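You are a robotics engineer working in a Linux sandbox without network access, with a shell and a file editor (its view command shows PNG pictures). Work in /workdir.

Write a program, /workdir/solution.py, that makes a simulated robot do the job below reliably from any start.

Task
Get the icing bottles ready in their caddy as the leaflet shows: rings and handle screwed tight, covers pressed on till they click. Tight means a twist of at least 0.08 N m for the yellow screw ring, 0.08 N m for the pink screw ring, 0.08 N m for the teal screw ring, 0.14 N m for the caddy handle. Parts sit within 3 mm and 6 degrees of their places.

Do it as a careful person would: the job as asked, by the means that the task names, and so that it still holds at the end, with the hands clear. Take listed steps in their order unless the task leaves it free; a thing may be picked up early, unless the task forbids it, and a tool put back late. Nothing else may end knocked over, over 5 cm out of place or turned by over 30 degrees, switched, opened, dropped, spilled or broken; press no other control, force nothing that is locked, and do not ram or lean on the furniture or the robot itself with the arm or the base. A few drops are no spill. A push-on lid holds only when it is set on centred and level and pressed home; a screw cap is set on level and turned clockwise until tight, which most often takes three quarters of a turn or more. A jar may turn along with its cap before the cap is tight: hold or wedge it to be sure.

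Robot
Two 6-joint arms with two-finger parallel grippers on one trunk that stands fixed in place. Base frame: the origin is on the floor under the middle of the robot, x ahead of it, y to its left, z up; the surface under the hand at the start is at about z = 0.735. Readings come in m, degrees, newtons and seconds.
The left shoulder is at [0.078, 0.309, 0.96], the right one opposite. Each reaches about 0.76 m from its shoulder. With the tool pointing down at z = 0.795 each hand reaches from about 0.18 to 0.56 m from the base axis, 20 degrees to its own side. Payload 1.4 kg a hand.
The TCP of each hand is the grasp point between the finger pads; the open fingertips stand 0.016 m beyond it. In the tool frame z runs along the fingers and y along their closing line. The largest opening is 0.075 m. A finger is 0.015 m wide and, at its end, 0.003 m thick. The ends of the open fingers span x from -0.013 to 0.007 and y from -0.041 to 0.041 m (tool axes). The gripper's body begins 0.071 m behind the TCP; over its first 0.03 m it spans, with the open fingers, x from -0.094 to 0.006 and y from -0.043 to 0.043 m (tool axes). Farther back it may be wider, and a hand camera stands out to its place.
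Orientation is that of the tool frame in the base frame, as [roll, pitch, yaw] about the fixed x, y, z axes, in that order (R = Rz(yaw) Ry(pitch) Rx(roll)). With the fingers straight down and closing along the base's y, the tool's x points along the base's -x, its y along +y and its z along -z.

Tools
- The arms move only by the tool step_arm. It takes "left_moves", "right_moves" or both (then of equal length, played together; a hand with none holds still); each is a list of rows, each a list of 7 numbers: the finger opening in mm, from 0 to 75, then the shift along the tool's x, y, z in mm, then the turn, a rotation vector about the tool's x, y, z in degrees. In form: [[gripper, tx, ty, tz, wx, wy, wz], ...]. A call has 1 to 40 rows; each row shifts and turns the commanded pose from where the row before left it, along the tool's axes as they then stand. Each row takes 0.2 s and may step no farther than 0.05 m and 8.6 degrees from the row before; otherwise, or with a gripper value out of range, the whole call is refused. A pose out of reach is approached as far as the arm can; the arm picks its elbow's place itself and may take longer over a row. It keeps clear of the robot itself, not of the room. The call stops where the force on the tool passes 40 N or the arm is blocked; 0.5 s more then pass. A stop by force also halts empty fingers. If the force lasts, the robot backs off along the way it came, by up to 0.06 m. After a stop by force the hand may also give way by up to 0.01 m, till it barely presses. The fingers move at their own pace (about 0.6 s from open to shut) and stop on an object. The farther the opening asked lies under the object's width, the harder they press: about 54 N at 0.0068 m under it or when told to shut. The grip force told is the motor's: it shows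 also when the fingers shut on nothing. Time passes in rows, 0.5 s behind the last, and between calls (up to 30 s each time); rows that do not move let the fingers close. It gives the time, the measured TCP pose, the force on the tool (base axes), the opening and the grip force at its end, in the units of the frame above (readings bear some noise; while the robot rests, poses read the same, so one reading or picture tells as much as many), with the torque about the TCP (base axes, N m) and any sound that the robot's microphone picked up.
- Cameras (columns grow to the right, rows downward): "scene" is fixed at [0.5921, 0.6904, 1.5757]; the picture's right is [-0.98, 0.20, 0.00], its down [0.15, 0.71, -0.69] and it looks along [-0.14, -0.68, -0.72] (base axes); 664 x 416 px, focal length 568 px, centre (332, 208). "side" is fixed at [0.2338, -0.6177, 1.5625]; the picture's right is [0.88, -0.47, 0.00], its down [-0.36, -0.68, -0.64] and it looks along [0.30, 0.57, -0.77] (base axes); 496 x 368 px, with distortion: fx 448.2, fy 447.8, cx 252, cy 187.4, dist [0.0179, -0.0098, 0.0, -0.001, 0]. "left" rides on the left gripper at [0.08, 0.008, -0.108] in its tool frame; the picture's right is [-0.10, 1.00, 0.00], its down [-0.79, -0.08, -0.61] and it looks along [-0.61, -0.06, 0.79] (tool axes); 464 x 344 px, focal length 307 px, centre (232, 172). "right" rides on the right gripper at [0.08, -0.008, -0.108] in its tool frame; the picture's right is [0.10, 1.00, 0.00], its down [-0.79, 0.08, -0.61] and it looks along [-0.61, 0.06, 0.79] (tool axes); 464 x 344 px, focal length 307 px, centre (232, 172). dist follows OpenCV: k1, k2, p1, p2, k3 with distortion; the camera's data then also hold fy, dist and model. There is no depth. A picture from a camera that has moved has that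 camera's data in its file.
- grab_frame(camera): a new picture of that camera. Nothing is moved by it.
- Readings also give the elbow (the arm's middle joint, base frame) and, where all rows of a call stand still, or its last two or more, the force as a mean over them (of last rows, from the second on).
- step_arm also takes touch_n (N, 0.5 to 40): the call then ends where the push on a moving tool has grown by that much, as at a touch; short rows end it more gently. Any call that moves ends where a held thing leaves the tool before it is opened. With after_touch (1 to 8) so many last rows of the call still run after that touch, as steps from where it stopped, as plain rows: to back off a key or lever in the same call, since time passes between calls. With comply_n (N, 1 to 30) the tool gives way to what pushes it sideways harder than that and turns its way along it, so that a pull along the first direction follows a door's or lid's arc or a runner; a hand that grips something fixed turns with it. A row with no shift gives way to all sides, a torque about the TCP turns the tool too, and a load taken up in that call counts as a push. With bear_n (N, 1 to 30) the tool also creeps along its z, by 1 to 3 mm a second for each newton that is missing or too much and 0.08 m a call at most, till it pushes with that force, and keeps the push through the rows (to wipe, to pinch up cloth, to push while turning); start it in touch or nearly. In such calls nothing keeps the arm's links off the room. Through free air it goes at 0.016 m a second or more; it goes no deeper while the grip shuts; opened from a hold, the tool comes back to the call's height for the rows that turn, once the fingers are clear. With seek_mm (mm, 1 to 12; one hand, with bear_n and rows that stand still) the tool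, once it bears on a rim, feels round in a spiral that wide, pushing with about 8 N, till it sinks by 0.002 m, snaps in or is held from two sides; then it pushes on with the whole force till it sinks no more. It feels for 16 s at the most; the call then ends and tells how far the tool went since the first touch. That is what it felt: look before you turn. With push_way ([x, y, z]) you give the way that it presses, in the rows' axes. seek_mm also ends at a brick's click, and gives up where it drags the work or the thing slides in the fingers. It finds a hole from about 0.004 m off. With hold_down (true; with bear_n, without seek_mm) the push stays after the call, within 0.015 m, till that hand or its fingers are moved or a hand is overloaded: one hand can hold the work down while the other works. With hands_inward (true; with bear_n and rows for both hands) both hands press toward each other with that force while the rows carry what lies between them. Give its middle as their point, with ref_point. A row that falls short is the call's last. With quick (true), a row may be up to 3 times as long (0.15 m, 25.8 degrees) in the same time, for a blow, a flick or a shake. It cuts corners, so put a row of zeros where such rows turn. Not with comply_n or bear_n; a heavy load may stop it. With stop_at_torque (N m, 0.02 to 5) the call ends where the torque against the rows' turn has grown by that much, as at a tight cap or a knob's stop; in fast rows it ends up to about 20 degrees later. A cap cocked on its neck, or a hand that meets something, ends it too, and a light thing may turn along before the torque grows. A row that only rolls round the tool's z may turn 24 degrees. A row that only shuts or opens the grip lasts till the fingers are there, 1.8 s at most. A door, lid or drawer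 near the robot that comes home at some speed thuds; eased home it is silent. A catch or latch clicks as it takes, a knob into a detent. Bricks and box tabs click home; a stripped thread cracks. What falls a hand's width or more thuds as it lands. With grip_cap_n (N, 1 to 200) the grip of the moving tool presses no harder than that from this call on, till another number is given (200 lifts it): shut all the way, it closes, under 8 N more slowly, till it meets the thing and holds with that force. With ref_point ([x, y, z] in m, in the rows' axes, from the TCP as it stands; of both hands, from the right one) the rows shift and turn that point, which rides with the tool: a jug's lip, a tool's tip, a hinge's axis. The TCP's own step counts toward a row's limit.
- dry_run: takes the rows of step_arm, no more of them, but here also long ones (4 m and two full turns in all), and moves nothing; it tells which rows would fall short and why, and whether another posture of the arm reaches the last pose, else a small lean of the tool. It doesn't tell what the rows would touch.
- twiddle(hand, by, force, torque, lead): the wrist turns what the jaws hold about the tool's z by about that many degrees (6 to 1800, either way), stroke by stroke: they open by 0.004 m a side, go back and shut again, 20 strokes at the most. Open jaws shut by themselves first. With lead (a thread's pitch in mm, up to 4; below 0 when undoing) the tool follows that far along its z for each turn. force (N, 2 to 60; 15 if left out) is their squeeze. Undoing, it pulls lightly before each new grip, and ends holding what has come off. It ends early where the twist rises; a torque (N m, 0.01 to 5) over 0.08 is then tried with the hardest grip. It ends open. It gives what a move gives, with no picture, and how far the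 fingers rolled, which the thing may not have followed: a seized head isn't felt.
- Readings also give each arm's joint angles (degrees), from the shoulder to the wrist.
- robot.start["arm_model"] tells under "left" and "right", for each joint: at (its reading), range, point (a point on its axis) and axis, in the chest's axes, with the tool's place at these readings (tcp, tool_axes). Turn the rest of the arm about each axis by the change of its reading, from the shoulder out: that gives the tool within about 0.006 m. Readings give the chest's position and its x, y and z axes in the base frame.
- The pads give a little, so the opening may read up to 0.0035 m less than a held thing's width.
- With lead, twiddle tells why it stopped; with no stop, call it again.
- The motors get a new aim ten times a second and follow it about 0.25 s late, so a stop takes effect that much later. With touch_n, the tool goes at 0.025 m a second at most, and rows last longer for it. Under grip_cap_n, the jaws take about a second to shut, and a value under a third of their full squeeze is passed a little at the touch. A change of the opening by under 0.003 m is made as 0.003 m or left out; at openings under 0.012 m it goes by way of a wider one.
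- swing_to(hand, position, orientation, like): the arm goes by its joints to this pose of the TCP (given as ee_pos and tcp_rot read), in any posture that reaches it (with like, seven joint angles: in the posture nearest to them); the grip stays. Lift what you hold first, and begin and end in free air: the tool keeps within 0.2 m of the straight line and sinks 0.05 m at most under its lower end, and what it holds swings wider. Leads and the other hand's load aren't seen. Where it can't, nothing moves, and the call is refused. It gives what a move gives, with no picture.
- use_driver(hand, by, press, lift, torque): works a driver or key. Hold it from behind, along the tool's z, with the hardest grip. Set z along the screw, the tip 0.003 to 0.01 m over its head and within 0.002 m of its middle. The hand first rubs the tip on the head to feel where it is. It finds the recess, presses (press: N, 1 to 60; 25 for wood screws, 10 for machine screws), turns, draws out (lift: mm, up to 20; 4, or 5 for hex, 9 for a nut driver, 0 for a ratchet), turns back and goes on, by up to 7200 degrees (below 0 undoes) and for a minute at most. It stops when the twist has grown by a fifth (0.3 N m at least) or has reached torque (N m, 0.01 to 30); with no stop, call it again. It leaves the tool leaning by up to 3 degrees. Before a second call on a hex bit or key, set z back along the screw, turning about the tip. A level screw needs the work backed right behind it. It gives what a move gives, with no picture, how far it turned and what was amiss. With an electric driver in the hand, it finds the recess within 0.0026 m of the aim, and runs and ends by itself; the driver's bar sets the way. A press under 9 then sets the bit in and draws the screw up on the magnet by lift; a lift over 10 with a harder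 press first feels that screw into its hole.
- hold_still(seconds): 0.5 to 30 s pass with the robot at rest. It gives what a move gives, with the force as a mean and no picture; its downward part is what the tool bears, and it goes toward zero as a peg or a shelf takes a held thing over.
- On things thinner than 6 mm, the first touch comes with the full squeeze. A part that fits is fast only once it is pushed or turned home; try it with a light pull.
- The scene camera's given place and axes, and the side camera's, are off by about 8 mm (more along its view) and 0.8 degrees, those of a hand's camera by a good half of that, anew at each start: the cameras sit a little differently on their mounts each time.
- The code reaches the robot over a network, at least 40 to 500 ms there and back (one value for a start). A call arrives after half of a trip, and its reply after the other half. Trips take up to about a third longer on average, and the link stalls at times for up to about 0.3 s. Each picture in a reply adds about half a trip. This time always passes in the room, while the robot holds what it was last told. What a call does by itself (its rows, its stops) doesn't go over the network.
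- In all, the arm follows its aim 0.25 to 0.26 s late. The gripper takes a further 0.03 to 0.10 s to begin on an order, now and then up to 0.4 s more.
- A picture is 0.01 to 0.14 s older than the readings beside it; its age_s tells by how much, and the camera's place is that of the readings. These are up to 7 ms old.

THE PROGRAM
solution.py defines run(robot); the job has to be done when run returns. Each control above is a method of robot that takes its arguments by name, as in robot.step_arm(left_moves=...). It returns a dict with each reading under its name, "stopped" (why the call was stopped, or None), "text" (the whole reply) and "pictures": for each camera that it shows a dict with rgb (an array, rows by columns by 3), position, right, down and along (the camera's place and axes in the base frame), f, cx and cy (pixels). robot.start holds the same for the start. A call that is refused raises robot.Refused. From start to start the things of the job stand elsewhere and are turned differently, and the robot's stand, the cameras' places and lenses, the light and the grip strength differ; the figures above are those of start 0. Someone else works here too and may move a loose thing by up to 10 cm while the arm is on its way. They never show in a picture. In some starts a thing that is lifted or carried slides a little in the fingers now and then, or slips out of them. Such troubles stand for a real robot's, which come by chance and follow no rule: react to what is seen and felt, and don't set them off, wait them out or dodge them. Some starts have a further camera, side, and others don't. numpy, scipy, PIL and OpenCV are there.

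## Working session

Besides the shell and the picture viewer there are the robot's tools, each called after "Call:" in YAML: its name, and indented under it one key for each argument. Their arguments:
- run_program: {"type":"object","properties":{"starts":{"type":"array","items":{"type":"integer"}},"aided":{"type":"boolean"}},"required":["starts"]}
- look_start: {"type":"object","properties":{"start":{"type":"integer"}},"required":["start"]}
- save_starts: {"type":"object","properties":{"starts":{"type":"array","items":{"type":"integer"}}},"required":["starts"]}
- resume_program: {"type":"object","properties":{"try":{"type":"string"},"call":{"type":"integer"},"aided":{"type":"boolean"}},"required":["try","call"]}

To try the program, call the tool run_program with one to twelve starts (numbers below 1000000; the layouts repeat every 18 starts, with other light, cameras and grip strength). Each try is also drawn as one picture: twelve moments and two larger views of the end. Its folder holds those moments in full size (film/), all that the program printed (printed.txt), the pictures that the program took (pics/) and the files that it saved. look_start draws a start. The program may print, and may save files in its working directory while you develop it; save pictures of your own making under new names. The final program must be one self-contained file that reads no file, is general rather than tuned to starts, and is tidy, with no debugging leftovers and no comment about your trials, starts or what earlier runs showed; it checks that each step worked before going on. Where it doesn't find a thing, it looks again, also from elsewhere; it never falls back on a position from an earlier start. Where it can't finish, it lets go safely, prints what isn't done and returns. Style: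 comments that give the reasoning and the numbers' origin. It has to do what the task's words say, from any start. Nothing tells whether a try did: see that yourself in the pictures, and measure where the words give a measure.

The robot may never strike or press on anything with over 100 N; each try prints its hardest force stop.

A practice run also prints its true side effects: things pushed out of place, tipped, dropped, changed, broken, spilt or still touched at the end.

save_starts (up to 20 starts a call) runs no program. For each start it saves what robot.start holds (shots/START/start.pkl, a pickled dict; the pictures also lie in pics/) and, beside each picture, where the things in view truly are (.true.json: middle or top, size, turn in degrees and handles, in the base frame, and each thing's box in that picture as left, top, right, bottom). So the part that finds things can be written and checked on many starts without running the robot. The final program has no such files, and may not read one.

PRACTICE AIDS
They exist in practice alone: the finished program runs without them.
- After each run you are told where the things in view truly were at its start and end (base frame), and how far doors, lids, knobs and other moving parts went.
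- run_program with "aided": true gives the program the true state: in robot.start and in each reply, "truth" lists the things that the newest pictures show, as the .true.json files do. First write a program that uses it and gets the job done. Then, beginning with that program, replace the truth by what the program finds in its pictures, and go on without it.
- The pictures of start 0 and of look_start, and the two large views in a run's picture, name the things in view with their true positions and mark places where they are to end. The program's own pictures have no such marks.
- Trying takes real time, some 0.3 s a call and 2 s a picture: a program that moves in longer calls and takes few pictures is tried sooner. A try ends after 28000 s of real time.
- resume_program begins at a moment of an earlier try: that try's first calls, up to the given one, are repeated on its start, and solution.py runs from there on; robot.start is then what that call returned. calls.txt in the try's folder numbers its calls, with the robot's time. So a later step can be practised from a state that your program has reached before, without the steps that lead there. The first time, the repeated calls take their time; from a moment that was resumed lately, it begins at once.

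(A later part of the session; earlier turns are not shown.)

```bash
cd /workdir; cat src/a_geo.py src/c_arm.py
```

```text
"""Get the icing bottles ready in their caddy, as the leaflet shows.

The leaflet's steps: bottles into their pockets, a nozzle on each, the ring of each bottle's colour screwed tight, the
covers pressed on till they click, the handle screwed tight, the brush into its hole.

The fits leave under a millimetre of play, while the arms are soft and stand some degrees off their readings. So:
- Everything is measured by fitting the parts' outlines to the hand cameras' pictures. The first fits, to the caddy and
  the fingers, also give the errors of the joints and of the cameras' mounts.
- The arms are steered joint by joint, allowing for friction and sag, and while one hand sets a part in, the other
  watches from the side.
- A step counts only once it is seen, felt or heard to have worked. After any trouble the part is looked for again and
  the step is planned anew from there.

Lengths are in metres and angles in radians, unless a comment says otherwise.
"""
import math
from contextlib import contextmanager, suppress
from itertools import combinations, islice, product

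import cv2
import numpy as np
from scipy.optimize import least_squares
from scipy.spatial import ConvexHull
from scipy.spatial.transform import Rotation

MM = 0.001
DEG = math.pi / 180
# The height of the table, as the task gives it.
TABLE_Z = 0.735
UP = np.array([0.0, 0.0, 1.0])
X, Y, Z = 0, 1, 2


class Trouble(Exception):
    """A step didn't work out; it is tried anew from what a fresh look shows."""


# ---------------------------------------------------------------- poses (4x4, also in stacks)

def unit(v):
    return np.asarray(v, float) / np.linalg.norm(v, axis=-1, keepdims=True)


def norm(v):
    return np.linalg.norm(v, axis=-1)


def wrap(angle, period=2 * math.pi):
    return (angle + period / 2) % period - period / 2


def shift(x=0, y=0, z=0):
    """The pose that moves by so much."""
    T = np.zeros(np.broadcast(x, y, z).shape + (4, 4)) + np.eye(4)
    T[..., X, 3], T[..., Y, 3], T[..., Z, 3] = x, y, z
    return T


def turn(axis, angle):
    """The pose that turns about X, Y or Z."""
    T = np.zeros(np.shape(angle) + (4, 4)) + np.eye(4)
    i, j = (axis + 1) % 3, (axis + 2) % 3
    T[..., i, i] = T[..., j, j] = np.cos(angle)
    T[..., j, i] = np.sin(angle)
    T[..., i, j] = -T[..., j, i]
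    return T


def nudge(step):
    """The pose for a shift and a rotation vector."""
    T = shift(*step[:3])
    T[:3, :3] = cv2.Rodrigues(np.asarray(step[3:], float))[0]
    return T


def step_of(T):
    """The shift and the rotation vector of a pose."""
    return np.concatenate([T[..., :3, 3], Rotation.from_matrix(T[..., :3, :3]).as_rotvec()], -1)


def inv(T):
    return np.linalg.inv(T)


def apply(T, points):
    """Where a pose takes a point, or rows of points."""
    origin = T[..., :3, 3] if np.ndim(points) == 1 else T[..., None, :3, 3]
    return np.asarray(points) @ T[..., :3, :3].swapaxes(-1, -2) + origin


def grid(*axes):
    """Every combination of the given values, as one flat array per axis."""
    return [a.ravel() for a in np.meshgrid(*axes, indexing="ij")]


def bearing(v):
    """The direction of a vector as seen from above."""
    return np.arctan2(v[..., Y], v[..., X])


TOOL_DOWN = turn(Y, math.pi)


def leaning(heading, lean):
    """The tool with its closing line level and its fingers leaning from straight down toward heading."""
    return turn(Z, heading) @ turn(Y, -np.asarray(lean)) @ TOOL_DOWN


# ---------------------------------------------------------------- the arms' kinematics

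# Link sizes and joint ranges as robot.start["arm_model"] gives them.
UPPER, FORE, FORE_BEND = 0.264, math.hypot(0.245, 0.06), math.atan2(0.06, 0.245)
LOW = np.radians([-148, -88, 2, -88, 2, -118])
HIGH = np.radians([173, 118, 175, 88, 178, 118])
TURRET, SHOULDER, ELBOW, PITCH, SWING, ROLL = range(6)


def bend_for(span):
    """The angle between upper arm and forearm that puts the wrist so far from the shoulder; NaN if none does."""
    cosine = (span ** 2 - UPPER ** 2 - FORE ** 2) / (2 * UPPER * FORE)
    return np.arccos(np.where(np.abs(cosine) <= 1, cosine, np.nan))


class Chain:
    """An arm's six joints. side is 1 for the right arm and -1 for the left."""

    def __init__(self, side):
        self.side, self.base, self.zero = side, shift(0.06, -0.3 * side, 0.96), np.zeros(6)
        self.tcp = np.array([-0.044, 0, -0.1663])

    def links(self, q):
        """The frames after each joint, and last the tool's."""
        s, q = self.side, q + self.zero
        frames = [self.base @ turn(Z, s * q[..., 0])]
        for link in (shift(0.02) @ turn(Y, q[..., 1]),
                     shift(0, 0, UPPER) @ turn(Y, q[..., 2] - math.pi / 2),
                     shift(0.245, 0, 0.06) @ turn(Y, q[..., 3] - math.pi / 2),
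                     shift(0, 0, -0.074) @ turn(X, -s * (q[..., 4] - math.pi / 2)),
                     turn(Z, -s * q[..., 5]),
                     shift(*self.tcp) @ TOOL_DOWN):
            frames.append(frames[-1] @ link)
        return frames

    def fk(self, q):
        """The tool's pose at given joint angles."""
        return self.links(q)[-1]

    def ik(self, T):
        """Joint angles for a tool pose, elbow up; NaN where it is out of reach."""
        T = inv(self.base) @ T
        w = apply(T, self.tcp)
        azimuth = bearing(w)
        M = turn(Z, -azimuth) @ T @ TOOL_DOWN
        pitch = np.arctan2(M[..., 0, 2], M[..., 2, 2])
        swing = -np.arcsin(np.clip(M[..., 1, 2], -1, 1))
        roll = np.arctan2(M[..., 1, 0], M[..., 1, 1])
        out, up = norm(w[..., :2]) - 0.02 + 0.074 * np.sin(pitch), w[..., Z] + 0.074 * np.cos(pitch)
        bend = bend_for(np.hypot(out, up))
        shoulder = np.arctan2(out, up) - np.arctan2(FORE * np.sin(bend), UPPER + FORE * np.cos(bend))
        elbow, s = bend + FORE_BEND, self.side
        q = [s * azimuth, shoulder, elbow, math.pi + pitch - shoulder - elbow, math.pi / 2 - s * swing, -s * roll]
        return np.stack(q, -1) - self.zero

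    def twists(self, q):
        """Motion of the tool per radian of each joint: rows 0-2 the shift at the origin, rows 3-5 the turn."""
        frames, s = self.links(q), self.side
        axes = np.array([k * f[:3, i] for f, i, k in zip(frames, (Z, Y, Y, Y, X, Z), (s, 1, 1, 1, -s, -s))])
        return np.vstack([np.cross([f[:3, 3] for f in frames[:6]], axes).T, axes.T])

    def jacobian(self, q, point):
        """Shift of a point that rides on the tool (rows 0-2) and turn (rows 3-5), per radian of each joint."""
        twists = self.twists(q)
        return np.vstack([twists[:3] + np.cross(twists[3:].T, point).T, twists[3:]])


# ---------------------------------------------------------------- the hand

FULL_OPENING = 75 * MM
# The point between the pads (mm, tool axes) that is put on a part's axis: well inside the pads for a bottle, and
# 7 to 9 mm above the lowest corner of the fingers for things that are taken close over the table. At the edge of
# the arm's reach the fingertips alone have to do.
DEEP, SHALLOW, TIP, BRINK = (-4, 0, 2), (0.5, 0, 9), (2, 0, 13), (4.2, 0, 18.6)
PADS = np.multiply(SHALLOW, MM)
# A finger's outline as (x, thickness, z) in the tool's axes, mm, measured in the hand cameras' pictures.
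FINGER_EDGE = [(-56.2, 2.7, -40), (-39.4, 1.55, -22), (-18, 0.1, 1.9), (-4.85, 0, 15.9), (6, 0, 16), (6, 2.8, 16),
               (6.1, 7.55, -11), (6.3, 23.25, -49)]
FINGER_TIP = [(x, t, z) for xs, thick, z in (((-5, 6), 2.8, 16), ((-29.5, 6), 7.6, -11)) for x in xs for t in (0, thick)]
FINGER_ROOT = ([(x, t, -10) for x in (-29, 6.3) for t in (-0.3, 7.9)] + [(6.3, 23.5, -49), (-66, 2, -49)]
               + [(x, t, -72) for x in (-94, 6.3) for t in (-0.3, 23.5)])
PALM = Piece([(x, y, z) for x in (-94, 7) for y in (-48, 48) for z in (-61, -100)], None)


def hand_shape(opening):
    """The hand as pictures show it, in the tool's frame."""
    shape = [PALM]
    for s in (1, -1):
        edge, tip, root = ((np.array(points) + (0, opening / MM / 2, 0)) * (1, s, 1)
                           for points in (FINGER_EDGE[::s], FINGER_TIP, FINGER_ROOT))
        shape += [Piece(edge, "dark", line=True), Piece(tip, "dark"), Piece(root, None)]
    return shape


def camera_mount(side):
    """The hand camera's pose in the tool's frame, as the task gives it."""
    along = unit([-0.6093, 0.0595 * side, 0.7907])
    right = unit(np.cross(along, UP))
    T = shift(0.08, -0.008 * side, -0.108)
    T[:3, :3] = np.column_stack([right, np.cross(along, right), along])
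    return T


# For keeping clear of things the hand is a set of balls (x, y, z, radius). A finger is filled row by row:
# (z, x of its back edge, thickness). The palm, wrist and camera are drawn a few mm larger than they are.
FINGER_BALLS = MM * np.array([
    (x, thick / 2, z, thick / 2)
    for z, back, thick in ((14.6, -5, 2.8), (9, -11.5, 4), (2, -18, 5.2), (-5, -24, 6.4), (-12, -30, 8), (-22, -39, 12),
                           (-35, -51, 17.5), (-49, -68, 23))
    for x in np.linspace(6 - thick / 2, back + thick / 2, math.ceil((6 - back - thick) / max(8.2, 1.2 * thick)) + 1)])
BODY_BALLS = MM * np.array(
    [(x, y, -81, 23) for x in (-74, -44, -14) for y in (-28, 0, 28)]
    + [(x, y, z, 12) for x in (-84, -4) for y in (-38, 38) for z in (-71, -90)]
    + [(-44, 0, z, 36) for z in (-120, -155, -190)]
    + [(x, 0, -120, 14) for x in (10, 35, 60)] + [(87, y, -117, 14) for y in (-7, 7)])


def finger_balls(opening):
    return np.vstack([(FINGER_BALLS + (0, opening / 2, 0, 0)) * (1, s, 1, 1) for s in (1, -1)])


def carried(T, balls):
    """Where a pose takes a set of balls."""
    points = apply(T, balls[:, :3])
    return np.concatenate([points, np.broadcast_to(balls[:, 3:], points.shape[:-1] + (1,))], -1)


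def arm_balls(chain, q):
    """Balls that cover the arm from the elbow to the palm."""
    frames = chain.links(q)
    forearm = np.array([(x, 0, 0.06, 0.045) for x in (0.02, 0.08, 0.135, 0.19, 0.245)])
    wrist = np.array([(0, 0, -0.04, 0.04), (0, 0, -0.074, 0.04)])
    return np.concatenate([carried(frames[2], forearm), carried(frames[3], wrist), carried(frames[6], BODY_BALLS)], -2)


# ---------------------------------------------------------------- moving one arm

# Friction lets each joint rest anywhere within a band about its command, and a moving joint trails at the band's edge.
# The band's middle and half width, from commands set against readings: a constant part, and a part per N m of load.
BAND_MIDDLE = np.radians([(0, -0.16, -0.12, -0.05, 0, 0), (0, -0.014, 0, 0.16, 0, 0)])
BAND = np.radians([(0.45, 0.51, 1.12, 1.13, 1.05, 0.84), (0, 0.128, 0, 0.29, 0, 0)])
# N m per radian of lag, from the forces read at known lags.
STIFFNESS = np.array([80.0, 80, 80, 10, 10, 10])
# Behind the motor, whose angle is read, each link has some play and sags under its weight (rad per N m).
PLAY = np.radians([0.185, 0.08, 0.015, 0.04, 0.135, 0.08])
SAG = np.radians([0, 0.066, 0.083, 0.344, 0.14, 0])
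# Each link's frame, weight (N) and centre, estimated for an arm of this size; only their product with SAG matters.
LINK_WEIGHTS = ((1, 13.7, (0, 0, 0.13)), (2, 9.8, (0.12, 0, 0.05)), (3, 4.4, (0, 0, -0.05)), (4, 3.9, (0, 0, -0.01)),
                (5, 5.9, (-0.005, 0, -0.08)))
# A little under the 0.05 m and 8.6 degrees that a row may have.
ROW_SHIFT, ROW_TURN = 45 * MM, 8.2 * DEG


def weight_torques(chain, q):
    """The torque that the links' weight puts on each joint."""
    frames, twists = chain.links(q), chain.twists(q)
    torque = np.zeros(6)
    for k, weight, centre in LINK_WEIGHTS:
        torque[:k + 1] += (twists.T @ np.r_[-UP, np.cross(apply(frames[k], centre), -UP)])[:k + 1] * weight
    return torque


def stretch(chain, q):
    """How far the wrist is from the arm's upright axis, in units of 0.33 m."""
    return norm((chain.links(q)[3] - chain.base)[..., :2, 3]) / 0.33


def paced(chain, path, speed=1.0):
    """One posture a row along a path, starting gently and ending slowly so that no joint coasts past its aim."""
    frames = chain.links(path)
    steps = step_of(inv(frames[6][:-1]) @ frames[6][1:])
    joint_steps = np.abs(np.diff(path, axis=0)) / (10 * DEG)
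    # A stretched arm has more inertia and swings on after a stop, so its big joints go slower.
    big = np.maximum(norm(np.diff(frames[3][:, :3, 3], axis=0)) / ROW_SHIFT, joint_steps[:, :PITCH].max(1) / 1.5)
    rows = np.max([norm(steps[:, :3]) / ROW_SHIFT, norm(steps[:, 3:]) / ROW_TURN, joint_steps.max(1),
                   big * stretch(chain, path[1:]) ** 2 * min(1, 1.5 * speed)], 0)
    run = np.r_[0, np.cumsum(rows + 1e-9)]
    for n in range(1, 400):
        k = np.arange(n)
        strides = np.minimum(0.9 * speed, np.minimum(0.3 * 2.0 ** np.minimum(k, 9), 0.04 * 2.3 ** np.minimum(k[::-1], 9)))
        if strides.sum() >= run[-1]:
            break
    at = np.cumsum(strides) / strides.sum() * run[-1]
    return np.column_stack([np.interp(at, run, joint) for joint in path.T])


class Arm:
    """One arm, steered joint by joint. q and T are the posture and the tool's pose as they truly are, not as read.

    command is the pose that the robot was last told, and sure whether that is known exactly. load is the held part.
    goal is the posture last set out for, and bad_goals are those at which the present step has gone wrong.
    """

    def __init__(self, robot, hand, side):
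        self.robot, self.hand, self.side = robot, hand, side
        self.chain, self.plain = TrueChain(side), Chain(side)
        # The task puts the hand cameras off by a good half of 8 mm (more along the view) and 0.8 degrees.
        self.camera, self.gain = Frame(camera_mount(side), mm=(3, 3, 6), deg=0.4), np.ones(3)
        self.play, self.more_lag = np.zeros(6), np.zeros((2, 6))
        self.opening, self.load, self.load_width, self.sure, self.stopped = FULL_OPENING, None, 0.0, False, False
        self.partner, self.goal, self.bad_goals = None, None, []
        self.take_in(robot.start, np.eye(4))
        self.command = self.plain.fk(self.read)

    def take_in(self, reply, fix, reversal=None):
        """Note a reply. fix: what pictures added to the pose. reversal: reading and play where each joint turned back."""
        self.reply, self.width = reply, reply[self.hand + "_width"]
        T = shift(*reply[self.hand + "_ee_pos"])
        T[:3, :3] = Rotation.from_euler("xyz", reply[self.hand + "_tcp_rot"], degrees=True).as_matrix()
        self.read = self.plain.ik(T)
        if reversal is not None:
            self.play = np.clip(reversal[1] - (self.read - reversal[0]), -PLAY, PLAY)
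        self.q = self.read + self.play + SAG * weight_torques(self.plain, self.read)
        self.tool = Frame(np.eye(4), Posture(self.chain, self.q), hand_shape(self.width), mm=1.0, deg=0.15)
        self.tool.local = fix
        if self.load:
            self.load.parent.parent = self.tool

    @property
    def T(self):
        return self.tool.T

    @property
    def in_hand(self):
        """The held part's pose in the tool's frame."""
        return self.load.parent.local @ self.load.local

    def send(self, goals, **options):
        """Command tool poses, one a row. Rows are relative and the robot rounds them, so their rounded sum is kept."""
        rows = []
        for goal in goals:
            step = step_of(inv(self.command) @ goal)
            for left in range(max(1, math.ceil(max(norm(step[:3]) / 0.049, norm(step[3:]) / (8.5 * DEG)))), 0, -1):
                step = step_of(inv(self.command) @ goal) / left
                row = np.r_[(step[:3] / MM).round(1), (step[3:] / DEG).round(2)]
                rows.append([self.opening / MM] + row.tolist())
                self.command = self.command @ nudge(row * np.repeat([MM, DEG], 3))
        for first in range(0, len(rows), 40):
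            try:
                reply = self.robot.step_arm(**{self.hand + "_moves": rows[first:first + 40]}, **options)
            except self.robot.Refused as refusal:
                self.stopped = True
                self.finish(self.robot.hold_still(seconds=0.5), None)
                raise Trouble(f"a move was refused: {refusal}")
            self.stopped = bool(reply["stopped"]) or "out of reach" in reply["text"]
            if self.stopped:
                break
        return reply

    def finish(self, reply, reversal):
        """Note the reply that ended a move."""
        self.take_in(reply, self.tool.local, reversal)
        if self.stopped:
            # A stop moves the commands of both hands to about where they are.
            self.partner.take_in(reply, self.partner.tool.local)
            for arm in (self, self.partner):
                arm.command, arm.sure = arm.plain.fk(arm.read), False

    def drive(self, postures, bear=0.0, learn=False, **options):
        """Go through postures, one a row, each joint commanded ahead by its lag. Returns whether nothing stopped it.

        bear is a downward force (N), for all rows or for each. With learn, what each joint ends short by is added to its lag.
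        """
        if not self.sure:
            self.pin_command()
        q, read, play, way = self.q, self.read, self.play, np.zeros(6)
        reversal, commands = np.array([read, play]), []
        point = apply(inv(self.T), self.load.middle) if self.load else PADS
        lifts = (self.load.weight if self.load else 0) - np.broadcast_to(bear, len(postures))
        for goal, lift in zip(postures, lifts):
            # Starting or reversing a joint costs more error than a thirtieth of a degree gains.
            asked = ((goal - q) * way > 0) | (np.abs(goal - q) > 0.03 * DEG)
            new_way = np.where(asked, np.sign(goal - q), way)
            reversal = np.where(new_way != way, [read, play], reversal)
            way, q, play = new_way, np.where(asked, goal, q), np.where(asked, -PLAY * new_way, play)
            torque = weight_torques(self.plain, q)
            read = q - SAG * torque - play
            middle = read + BAND_MIDDLE[0] + BAND_MIDDLE[1] * torque
            middle += lift * self.plain.jacobian(q, apply(self.plain.fk(q), point))[Z] / STIFFNESS
            lag = way * (BAND[0] + BAND[1] * np.abs(torque)) + ((way < 0) * self.more_lag[0] + (way > 0) * self.more_lag[1])
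            commands.append(middle + lag)
        # Left at the edge of its band a joint slips on by fits, so the command ends well inside it.
        commands = np.clip(commands + [middle + 0.3 * lag] * 2, LOW + DEG, HIGH - DEG)
        commands[:, ELBOW] = np.maximum(commands[:, ELBOW], FORE_BEND + 3 * DEG)
        self.finish(self.send(self.plain.fk(commands), **options), reversal)
        if learn and not self.stopped:
            self.more_lag += np.clip(read - self.read, -0.6 * DEG, 0.6 * DEG) * np.array([way < 0, way > 0])
        return not self.stopped

    def pin_command(self):
        """Command the present posture absolutely, after which the commanded pose is known exactly."""
        T = self.plain.fk(self.read)
        orientation = Rotation.from_matrix(T[:3, :3]).as_euler("xyz", degrees=True)
        try:
            reply = self.robot.swing_to(hand=self.hand, position=T[:3, 3].tolist(), orientation=orientation.tolist(),
                                        like=np.degrees(np.insert(self.read, 2, 0)).tolist())
        except self.robot.Refused:
            return
        self.command, self.sure, self.stopped = T, True, bool(reply["stopped"])
        self.finish(reply, (self.read, self.play))

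    def aversion(self, q):
        """A cost for postures that are like one in which the present step has gone wrong."""
        return sum(2.0 * (np.abs(q - bad).max(-1) < 15 * DEG) for bad in self.bad_goals)

    def joints_for(self, T):
        return self.chain.ik(T @ inv(self.tool.local))

    def go(self, poses, speed, **options):
        """Take the tool straight from pose to pose, or as far as the arm reaches."""
        path = [self.T]
        for T in np.reshape(poses, (-1, 4, 4)):
            step = step_of(inv(path[-1]) @ T)
            n = math.ceil(max(norm(step[:3]) / (10 * MM), norm(step[3:]) / (3 * DEG), 1))
            path += [path[-1] @ nudge(step * k / n) for k in range(1, n + 1)]
        path = self.joints_for(np.array(path))
        path = path[np.cumsum(np.isnan(path).any(1)) == 0]
        return len(path) > 1 and self.drive(paced(self.chain, path, speed), **options)

    def press(self, force):
        """Bear down on what is between the pads, gradually, and ease off again."""
        ramp_up = np.linspace(0, force, 2 + math.ceil(force / 4))[1:]
        forces = np.r_[ramp_up, force, force, ramp_up[::-1], 0]
        return self.drive([self.q] * len(forces), forces)

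    def plan_drop(self, goal, point):
        """The turn of each joint that takes a point on the tool to where the goal has it, by shoulder and wrist alone."""
        joints, q = [SHOULDER, PITCH, SWING, ROLL], self.q.copy()
        for _ in range(3):
            T = self.chain.fk(q) @ self.tool.local
            miss = np.r_[apply(goal, point) - apply(T, point), step_of(goal @ inv(T))[5]]
            q[joints] += np.linalg.solve(self.chain.jacobian(q, apply(T, point))[np.ix_([0, 1, 2, 5], joints)], miss)
        return q - self.q

    def line_up(self, goal, point, tolerance):
        """Set the wrist so that lowering the shoulder alone will take a point on the tool to its goal.

        The big joints move in jumps worth some millimetres. The wrist's land within 0.1 degree after a short run-up.
        """
        way = np.zeros(6)
        for _ in range(6):
            change = self.plan_drop(goal, point) * (np.arange(6) >= PITCH)
            lever = norm(self.chain.jacobian(self.q, apply(self.T, point))[:2].T)
            change *= np.abs(change) * np.maximum(lever, 0.04) > tolerance
            if not change.any():
                return True
            way = np.where(way == 0, np.sign(change), way)
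            back = np.where(change == 0, 0, way * np.minimum(way * change - DEG, 0))
            run_up = [back / 2, back, back] * bool(back.any())
            ease = [back + (change - back) * k for k in (0.04, 0.4, 0.75, 0.92, 1)]
            if not self.drive(self.q + np.array(run_up + ease), learn=True):
                break
        return False

    def drop(self, goal, point, **options):
        """Lower the shoulder alone until the point is level with its goal."""
        change = self.plan_drop(goal, point) * (np.arange(6) == SHOULDER)
        return self.drive(paced(self.chain, self.q + np.array([0 * change, change]), 0.1), **options)

    def settle(self):
        """Wait until the arm has stopped swinging."""
        for _ in range(4):
            before = self.T
            self.take_in(self.robot.hold_still(seconds=0.5), self.tool.local, (self.read, self.play))
            if norm((self.T - before)[:3, 3]) < 0.5 * MM:
                break

    def set_fingers(self, opening, **options):
        self.opening = opening
        self.finish(self.send([self.command] * 3, **options), (self.read, self.play))

    def snap(self):
        """A new picture from this hand's camera."""
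        data = self.robot.grab_frame(camera=self.hand)["pictures"][self.hand]
        return Picture(data, Rider(self.camera, self.tool), [self.tool], self.gain)
```

```bash
cd /workdir; cat src/d_room.py src/e_parts.py
```

```text
# ---------------------------------------------------------------- keeping clear of things

# Gaps over this make no difference to any choice, so they aren't worked out.
FAR = 0.05
# The robot itself refuses to bring its arms nearer to each other than about 55 mm between these balls.
ARM_GAP = 0.075


def gap_to_posts(balls, posts):
    """The least gap, up to FAR, between each set of balls and the posts.

    A post is a prism on the table over a line with a margin round it: (x0, y0, x1, y1, margin, z of its top).
    """
    x, y, z, radius = balls.reshape(-1, 4).T
    gap = np.full(len(x), FAR)
    for x0, y0, x1, y1, margin, top in posts:
        ex, ey = x1 - x0, y1 - y0
        span = margin + radius + FAR
        near = np.nonzero((z - radius < top + FAR) & (np.abs(x - x0 - ex / 2) < span + abs(ex) / 2)
                          & (np.abs(y - y0 - ey / 2) < span + abs(ey) / 2))[0]
        dx, dy, above = x[near] - x0, y[near] - y0, z[near] - top
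        t = np.clip((dx * ex + dy * ey) / (ex * ex + ey * ey + 1e-12), 0, 1)
        beside = np.hypot(dx - t * ex, dy - t * ey) - margin
        distance = np.where((beside > 0) & (above > 0), np.hypot(beside, above), np.maximum(beside, above))
        gap[near] = np.minimum(gap[near], distance - radius[near])
    return gap.reshape(balls.shape[:-1]).min(-1)


def height(balls):
    """How high each set of balls is over the table."""
    return (balls[..., Z] - balls[..., 3]).min(-1) - TABLE_Z


def gap_between(balls, fixed):
    """The least gap between each set of balls and the fixed ones."""
    gap = np.full(balls.shape[:-2], np.inf)
    for ball in fixed:
        gap = np.minimum(gap, (norm(balls[..., :3] - ball[:3]) - balls[..., 3]).min(-1) - ball[3])
    return gap


def bulk_of(arm, q=None):
    """Balls that cover an arm with its fingers and its load, as it stands or in given postures."""
    q = arm.q if q is None else q
    held = [carried(arm.in_hand, arm.load.balls)] if arm.load else []
    hand = np.vstack([finger_balls(max(arm.width, arm.opening))] + held)
    return np.concatenate([arm_balls(arm.chain, q), carried(arm.chain.fk(q), hand)], -2)


def between(a, b):
    """Postures from one to another, 2 degrees apart at most."""
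    return np.linspace(a, b, math.ceil(np.abs(b - a).max() / (2 * DEG)) + 2)


def raised(chain, q, level):
    """The postures that lift the tool straight up to a level, drawn in toward the shoulder where reach runs out."""
    T, path = chain.fk(q), [q]
    need = min(chain.joint_room(q), 3 * DEG) - DEG
    inward = unit((chain.base - T)[:3, 3] * (1, 1, 0)) * np.arange(0, 0.03, 0.001)[:, None]
    count = math.ceil((level - T[Z, 3]) / 0.01)
    for rise in [(level - T[Z, 3]) / max(count, 1)] * count:
        options = shift(inward[:, X], inward[:, Y], rise) @ T
        postures = chain.ik(options)
        good = np.nonzero(chain.joint_room(postures) >= need)[0]
        if not len(good):
            break
        T = options[good[0]]
        path.append(postures[good[0]])


# The robot's own stand: the slab that carries the arms, the post behind its middle, and the two shoulders.
STAND = [(0.07, -0.36, 0.07, 0.36, 0.1, 0.89), (0, -0.05, 0, 0.05, 0.1, 2.0), (0.07, 0.3, 0.07, 0.3, 0.055, 1.02),
         (0.07, -0.3, 0.07, -0.3, 0.055, 1.02)]
# Until the table has been looked over: anything up to 0.145 m tall may stand on it, the leaflets begin 0.7 m ahead,
# and there are taller things off to the right.
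UNSEEN = [(0.5, -1, 0.5, 1, 0.4, 0.88), (0.95, -1, 0.95, 1, 0.25, 1.1), (0.2, -0.68, 0.6, -0.68, 0.2, 0.94)]


class Room:
    """The arms and what stands round them.

    parts begins with the caddy; moved lists those that were put aside. fixtures and doubts are posts for other things
    and for where a lost part may stand. free_table maps the distance to the nearest cell that isn't bare table. margin
    is the gap kept on the way from place to place: wide at first, while the arms may be off by a few centimetres.
    """

    def __init__(self, robot):
        self.arms = [Arm(robot, "left", -1), Arm(robot, "right", 1)]
        for arm, partner in zip(self.arms, self.arms[::-1]):
            arm.partner = partner
        self.parts, self.fixtures, self.free_table, self.margin = [], None, None, 45 * MM
        self.doubts, self.moved = [], []

    @property
    def bodies(self):
        return self.parts + [arm.tool for arm in self.arms]

    def posts(self, but=()):
        """Everything to keep clear of, except what is held and the given parts."""
        if self.fixtures is None:
            return STAND + UNSEEN
        but = list(but) + [arm.load for arm in self.arms]
        # The heights of things well beyond the parts aren't known, so the arms keep out of there.
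        places = np.array([part.middle for part in self.parts])
        far, right = max(0.7, places[:, X].max() + 0.035) + 0.25, min(-0.5, places[:, Y].min() - 0.14) - 0.2
        walls = [(far, -1, far, 1, 0.25, 1.1), (0.2, right, 0.6, right, 0.2, 0.94)]
        parts = [post for part in self.parts if part not in but for post in part.posts]
        return STAND + walls + self.fixtures + self.doubts + parts

    def clearance(self, arm, q):
        balls = bulk_of(arm, q)
        return np.minimum(gap_to_posts(balls, self.posts()), height(balls))

    def home(self, arm):
        """A posture out of the other arm's way, high over the table's corner."""
        return arm.plain.ik(shift(0.27, -0.42 * arm.side, 1.02) @ leaning(-0.5 * arm.side, 0))

    def ways(self, arm, goal):
        """Ways up, across and down to a posture, shortest first: those that cross level, and those that slope or bend."""
        ends = np.array([arm.q, goal])
        heights = arm.chain.fk(ends)[:, Z, 3]
        up, down = (raised(arm.chain, q, heights.min() + 0.4) for q in ends)

        def legs(i, j, bend):
            a, b = up[:i + 1], down[:j + 1]
            via = (1 - bend) * (a[-1] + b[-1]) / 2 + bend * self.home(arm)
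            return a, np.vstack([between(a[-1], via), between(via, b[-1])[1:]]), b[::-1]

        rises = np.ceil((heights.min() - heights) / 0.01 + np.arange(0, 40, 2)[:, None]).clip(0).astype(int)
        others = sorted(product(range(0, len(up), 4), range(0, len(down), 4), (0, 0.35, 0.7)),
                        key=lambda way: np.dot(way, (1, 1, 40)))
        return (legs(i, j, 0) for i, j in rises), (legs(*way) for way in others)

    def route(self, arm, goal, shy=False):
        """The legs of the shortest clear way to a posture. With shy, it also keeps off the other arm as that stands.

        Posts have no overhangs, so the way up from a clear pose is clear.
        """
        if np.isnan(goal).any():
            raise Trouble(f"the {arm.hand} arm doesn't reach there")
        routes, arm.goal = [(-1, None)], goal
        least = min(ARM_GAP, self.apart(arm, arm.q)) - 8 * MM
        for ways in self.ways(arm, goal):
            for legs in ways:
                gap = self.clearance(arm, legs[1]).min()
                if gap > routes[-1][0] and (not shy or self.apart(arm, np.vstack(legs)) > least):
                    routes.append((gap, [leg for leg in legs if len(leg) > 1]))
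                    if gap >= self.margin:
                        return routes[-1][1]
            if routes[-1][0] > 0.6 * self.margin:
                break
        if routes[-1][0] < 0.3 * self.margin:
            raise Trouble(f"no clear way for the {arm.hand} arm")
        return next(legs for gap, legs in routes if gap >= routes[-1][0] - 2 * MM)

    def apart(self, arm, postures):
        """The least gap to the other arm in these postures."""
        return gap_between(bulk_of(arm, postures), bulk_of(arm.partner)).min()

    def make_way(self, arm, postures):
        """Send the other arm home if it is in the way of these postures."""
        if self.apart(arm, postures) < ARM_GAP:
            self.follow(arm.partner, self.route(arm.partner, self.home(arm.partner)))

    def travel(self, arm, goal):
        legs = self.route(arm, goal)
        self.make_way(arm, np.vstack(legs))
        self.follow(arm, legs)

    def follow(self, arm, legs):
        """Go along a route. What was learnt about the arm's errors where it stood doesn't hold elsewhere."""
        arm.more_lag[:], arm.tool.local = 0, np.eye(4)
        for leg in legs:
            if not arm.drive(paced(arm.chain, leg, 0.6 if arm.load else 1)):
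                raise Trouble(f"the {arm.hand} arm was stopped on its way: {arm.reply['stopped']}")
        if stretch(arm.chain, arm.q) > 1.25:
            arm.settle()

    def views(self, arm, target, row, distances):
        """Clear postures in which a point shows at a row of the hand's picture, with the camera's place in each."""
        heading, zenith, distance = grid(np.arange(0, 360, 10) * DEG, np.arange(-10, 86, 6) * DEG, distances)
        ray = arm.camera.local[:3, :3] @ unit([0, (row - 172) / 307, 1])
        T = leaning(heading, zenith - math.atan2(-ray[X], ray[Z]))
        eyes = target - apply(T, ray) * distance[:, None]
        T[:, :3, 3] = eyes - apply(T, arm.camera.local[:3, 3])
        q = arm.chain.ik(T)
        good = arm.chain.joint_room(q) > 5 * DEG
        good[good] = self.clearance(arm, q[good]) > self.margin
        return q[good], eyes[good]


# ---------------------------------------------------------------- the parts

# Sizes (mm) come from outlines fitted to close pictures. Each part's z runs along its axis, from the face it sits on.
# The leaflet's view from above gives the pockets' colours, with the brush's hole toward -y.
POCKETS = {"pink": (0, 52), "yellow": (-45.03, -26), "teal": (45.03, -26)}
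BRUSH_HOLE = (0, -68)
# The caddy is a disc on 3 mm feet; its pockets are 22 mm deep.
CADDY_TOP, POCKET_FLOOR = 30, 8


def shape_of(kind, colour):
    """The pieces that make up a part."""
    if kind == "caddy":
        return ([Piece(lathe([(94, 3), (94, CADDY_TOP)], 72), "brown"),
                 Piece(lathe([(6.4, CADDY_TOP - 0.3)], 20, BRUSH_HOLE), "dark", UP),
                 Piece(lathe([(3.7, CADDY_TOP), (3.7, 41), (3, 42)], 12), "any")]
                + [Piece(octagons([(22.8, 3.3, CADDY_TOP - 0.3)], at), "any", UP) for at in POCKETS.values()])
    if kind == "bottle":
        return [Piece(octagons([(21, 4.5, 0), (21.9, 4.5, 1), (21.9, 4.5, 73.5), (19.5, 5, 77.5), (14, 4, 81)]), colour),
                Piece(lathe([(11.9, 81), (11.9, 93.8)], 24), "white"),
                Piece(lathe([(7.6, 92.5), (7.3, 99), (6.4, 102)], 20), "any")]
    if kind == "nozzle":
        return [Piece(lathe([(10.85, 0), (10.85, 0.8)], 24), "any"),
                Piece(lathe([(9.1, 0.3), (9, 14), (5.95, 24.5), (2.4, 33.7)], 24), "any")]
    if kind == "ring":
        return [Piece(lathe([(16.2, 0), (16.2, 15.5), (15.6, 16)], 28), colour), Piece(lathe([(9.45, 16)], 20), "any", UP),
                Piece(lathe([(13, 0)], 20), "any", -UP)]
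    if kind == "cover":
        return [Piece(lathe([(12.15, 0), (12.15, 13.6), (8.6, 29.4), (6.5, 31)], 24), "white"),
                Piece(lathe([(10, 0)], 20), "dark", -UP)]
    if kind == "handle":
        return [Piece(lathe([(7.95, 0), (7.95, 19.5), (5.95, 24)], 16), "any"),
                Piece(lathe([(5.95, 5), (5.95, 150)], 16), "any"),
                Piece(lathe([(9.6, 138.6), (14.9, 143.4), (14.9, 157), (10.7, 163)], 20), "brown")]
    return [Piece(lathe([(5.8, 0), (5.8, 67.4)], 16), "blue"), Piece(lathe([(5.7, 66.5), (5.7, 87.5)], 16), "any"),
            Piece(lathe([(4.8, 86.5), (5.6, 95), (3.2, 105), (1, 110.5)], 16), "any")]


def lying(height, tilt):
    """A rest with the middle of the foot so high (mm) and the axis so far from upright (deg)."""
    return shift(0, 0, height * MM) @ turn(Y, tilt * DEG)


# The ways each kind can rest on the table, the usual one first, with the turn about the vertical after which it looks the same.
STANDING = np.eye(4)
RESTS = {
    "caddy": [(STANDING, 360)],
    "bottle": [(STANDING, 90), (lying(22, 90), 360)],
    "nozzle": [(STANDING, 0), (lying(10.7, 98.5), 360)],
    "ring": [(STANDING, 0), (lying(16, 180), 0), (lying(16.2, 90), 360)],
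    "cover": [(lying(12.06, 97), 360), (STANDING, 0)],
    "handle": [(lying(7.95, 87.2), 360)],
    "brush": [(shift(0, 0, 5 * MM), 0), (lying(5.8, 90), 360)],
}


def marks_of(kind, colour):
    """Points on a part and what a picture shows there. The first group's patch of colour is what betrays the part."""
    marks = {
        "caddy": [("brown", lathe([(88, CADDY_TOP), (88, 7)], 10)), ("edge", lathe([(6.4, CADDY_TOP)], 6, BRUSH_HOLE)),
                  ("edge", [(x + a, y + b, CADDY_TOP) for x, y in POCKETS.values() for s in (-22.8, 22.8) for t in (-14, 0, 14)
                            for a, b in ((s, t), (t, s))])],
        "bottle": [(colour, octagons([(19.5, 4, 3), (19.5, 4, 70)])), ("white", lathe([(9, 90)], 4))],
        "nozzle": [("grey", lathe([(10, 0.8)], 10)), ("spot", [(0, 0, 33.5)])],
        "ring": [(colour, lathe([(14, 2), (14, 14)], 8))],
        "cover": [("white", lathe([(9.8, 4), (9.8, 13), (6, 28)], 6))],
        "handle": [("brown", lathe([(11.5, 143), (11.5, 157)], 6)), ("grey", lathe([(3, z) for z in range(4, 135, 16)], 2))],
        "brush": [("blue", lathe([(3, 36), (3, 50), (3, 63)], 4)), ("grey", lathe([(2, 75), (2, 95)], 3))],
    }[kind]
    return [(look, np.array(points, float) * MM) for look, points in marks]


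# What each kind weighs (N), from how far it pulls the arm down.
WEIGHTS = {"bottle": 2.0, "handle": 0.8}


class Part(Frame):
    """One thing of the job. Its parent is a spot on the table, the tool that holds it or the seat it sits in.

    rest is the number of its rest while it is on the table. fresh tells that it has only just been found.
    """

    def __init__(self, kind, colour=None):
        super().__init__(np.eye(4), None, shape_of(kind, colour))
        self.kind, self.colour, self.marks = kind, colour, marks_of(kind, colour)
        self.name, self.weight, self.rest = f"{colour} {kind}" if colour else kind, WEIGHTS.get(kind, 0), None
        self.fresh = False
        # Each solid piece as a cylinder about the axis: its lower end, upper end and radius.
        self.spans = np.array([(piece.corners[:, Z].min(), piece.corners[:, Z].max(), norm(piece.corners[:, :2]).max())
                               for piece in self.shape if piece.planes is not None])
        self.length, self.width = self.spans[:, 1].max(), 2 * self.spans[:, 2].max()
        self.balls = np.array([(0, 0, z, radius) for low, high, radius in self.spans
                               for z in np.linspace(low, high, 2 * math.ceil((high - low) / radius / 2) + 1)[1::2]])

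    @property
    def middle(self):
        return apply(self.T, UP * self.length / 2)

    @property
    def posts(self):
        T, posts = self.T, []
        for low, high, radius in self.spans:
            a, b = apply(T, UP * low), apply(T, UP * high)
            inset = (b - a) * min(0.5, radius / (high - low) / 2)
            posts.append((*(a + inset)[:2], *(b - inset)[:2], radius, max(a[Z], b[Z]) + radius * norm(T[:2, Z])))
        return posts

    def attach(self, parent, local, mm=0, deg=0):
        """Let it go with a new parent, where fits may move it by so much."""
        self.parent, self.local, self.rest = parent, local, None
        self.shape = [piece for piece in self.shape if piece.look]
        self.expect(mm, deg)

    def shade(self):
        """Near the hand white turns grey or black and shiny blue turns grey, so from now on any edge counts."""
        for piece in self.shape:
            piece.look = "any" if piece.look in ("white", "blue") else piece.look

    def lay(self, spot, rest, mm=4.0):
        """Let it rest at a spot on the table, where fits may slide it and, unless it is round, turn it."""
        local, period = RESTS[self.kind][rest]
        self.attach(Frame(spot, mm=(mm, mm, 0.3), deg=(0, 0, 2 * mm * (period > 0))), local)
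        self.rest = rest
        if self.kind == "brush" and rest == 0:
            # The brush's stand hides its lowest 31 mm.
            self.shape.append(Piece(lathe([(18, -5), (18, 31)], 8), None))
        return self
```

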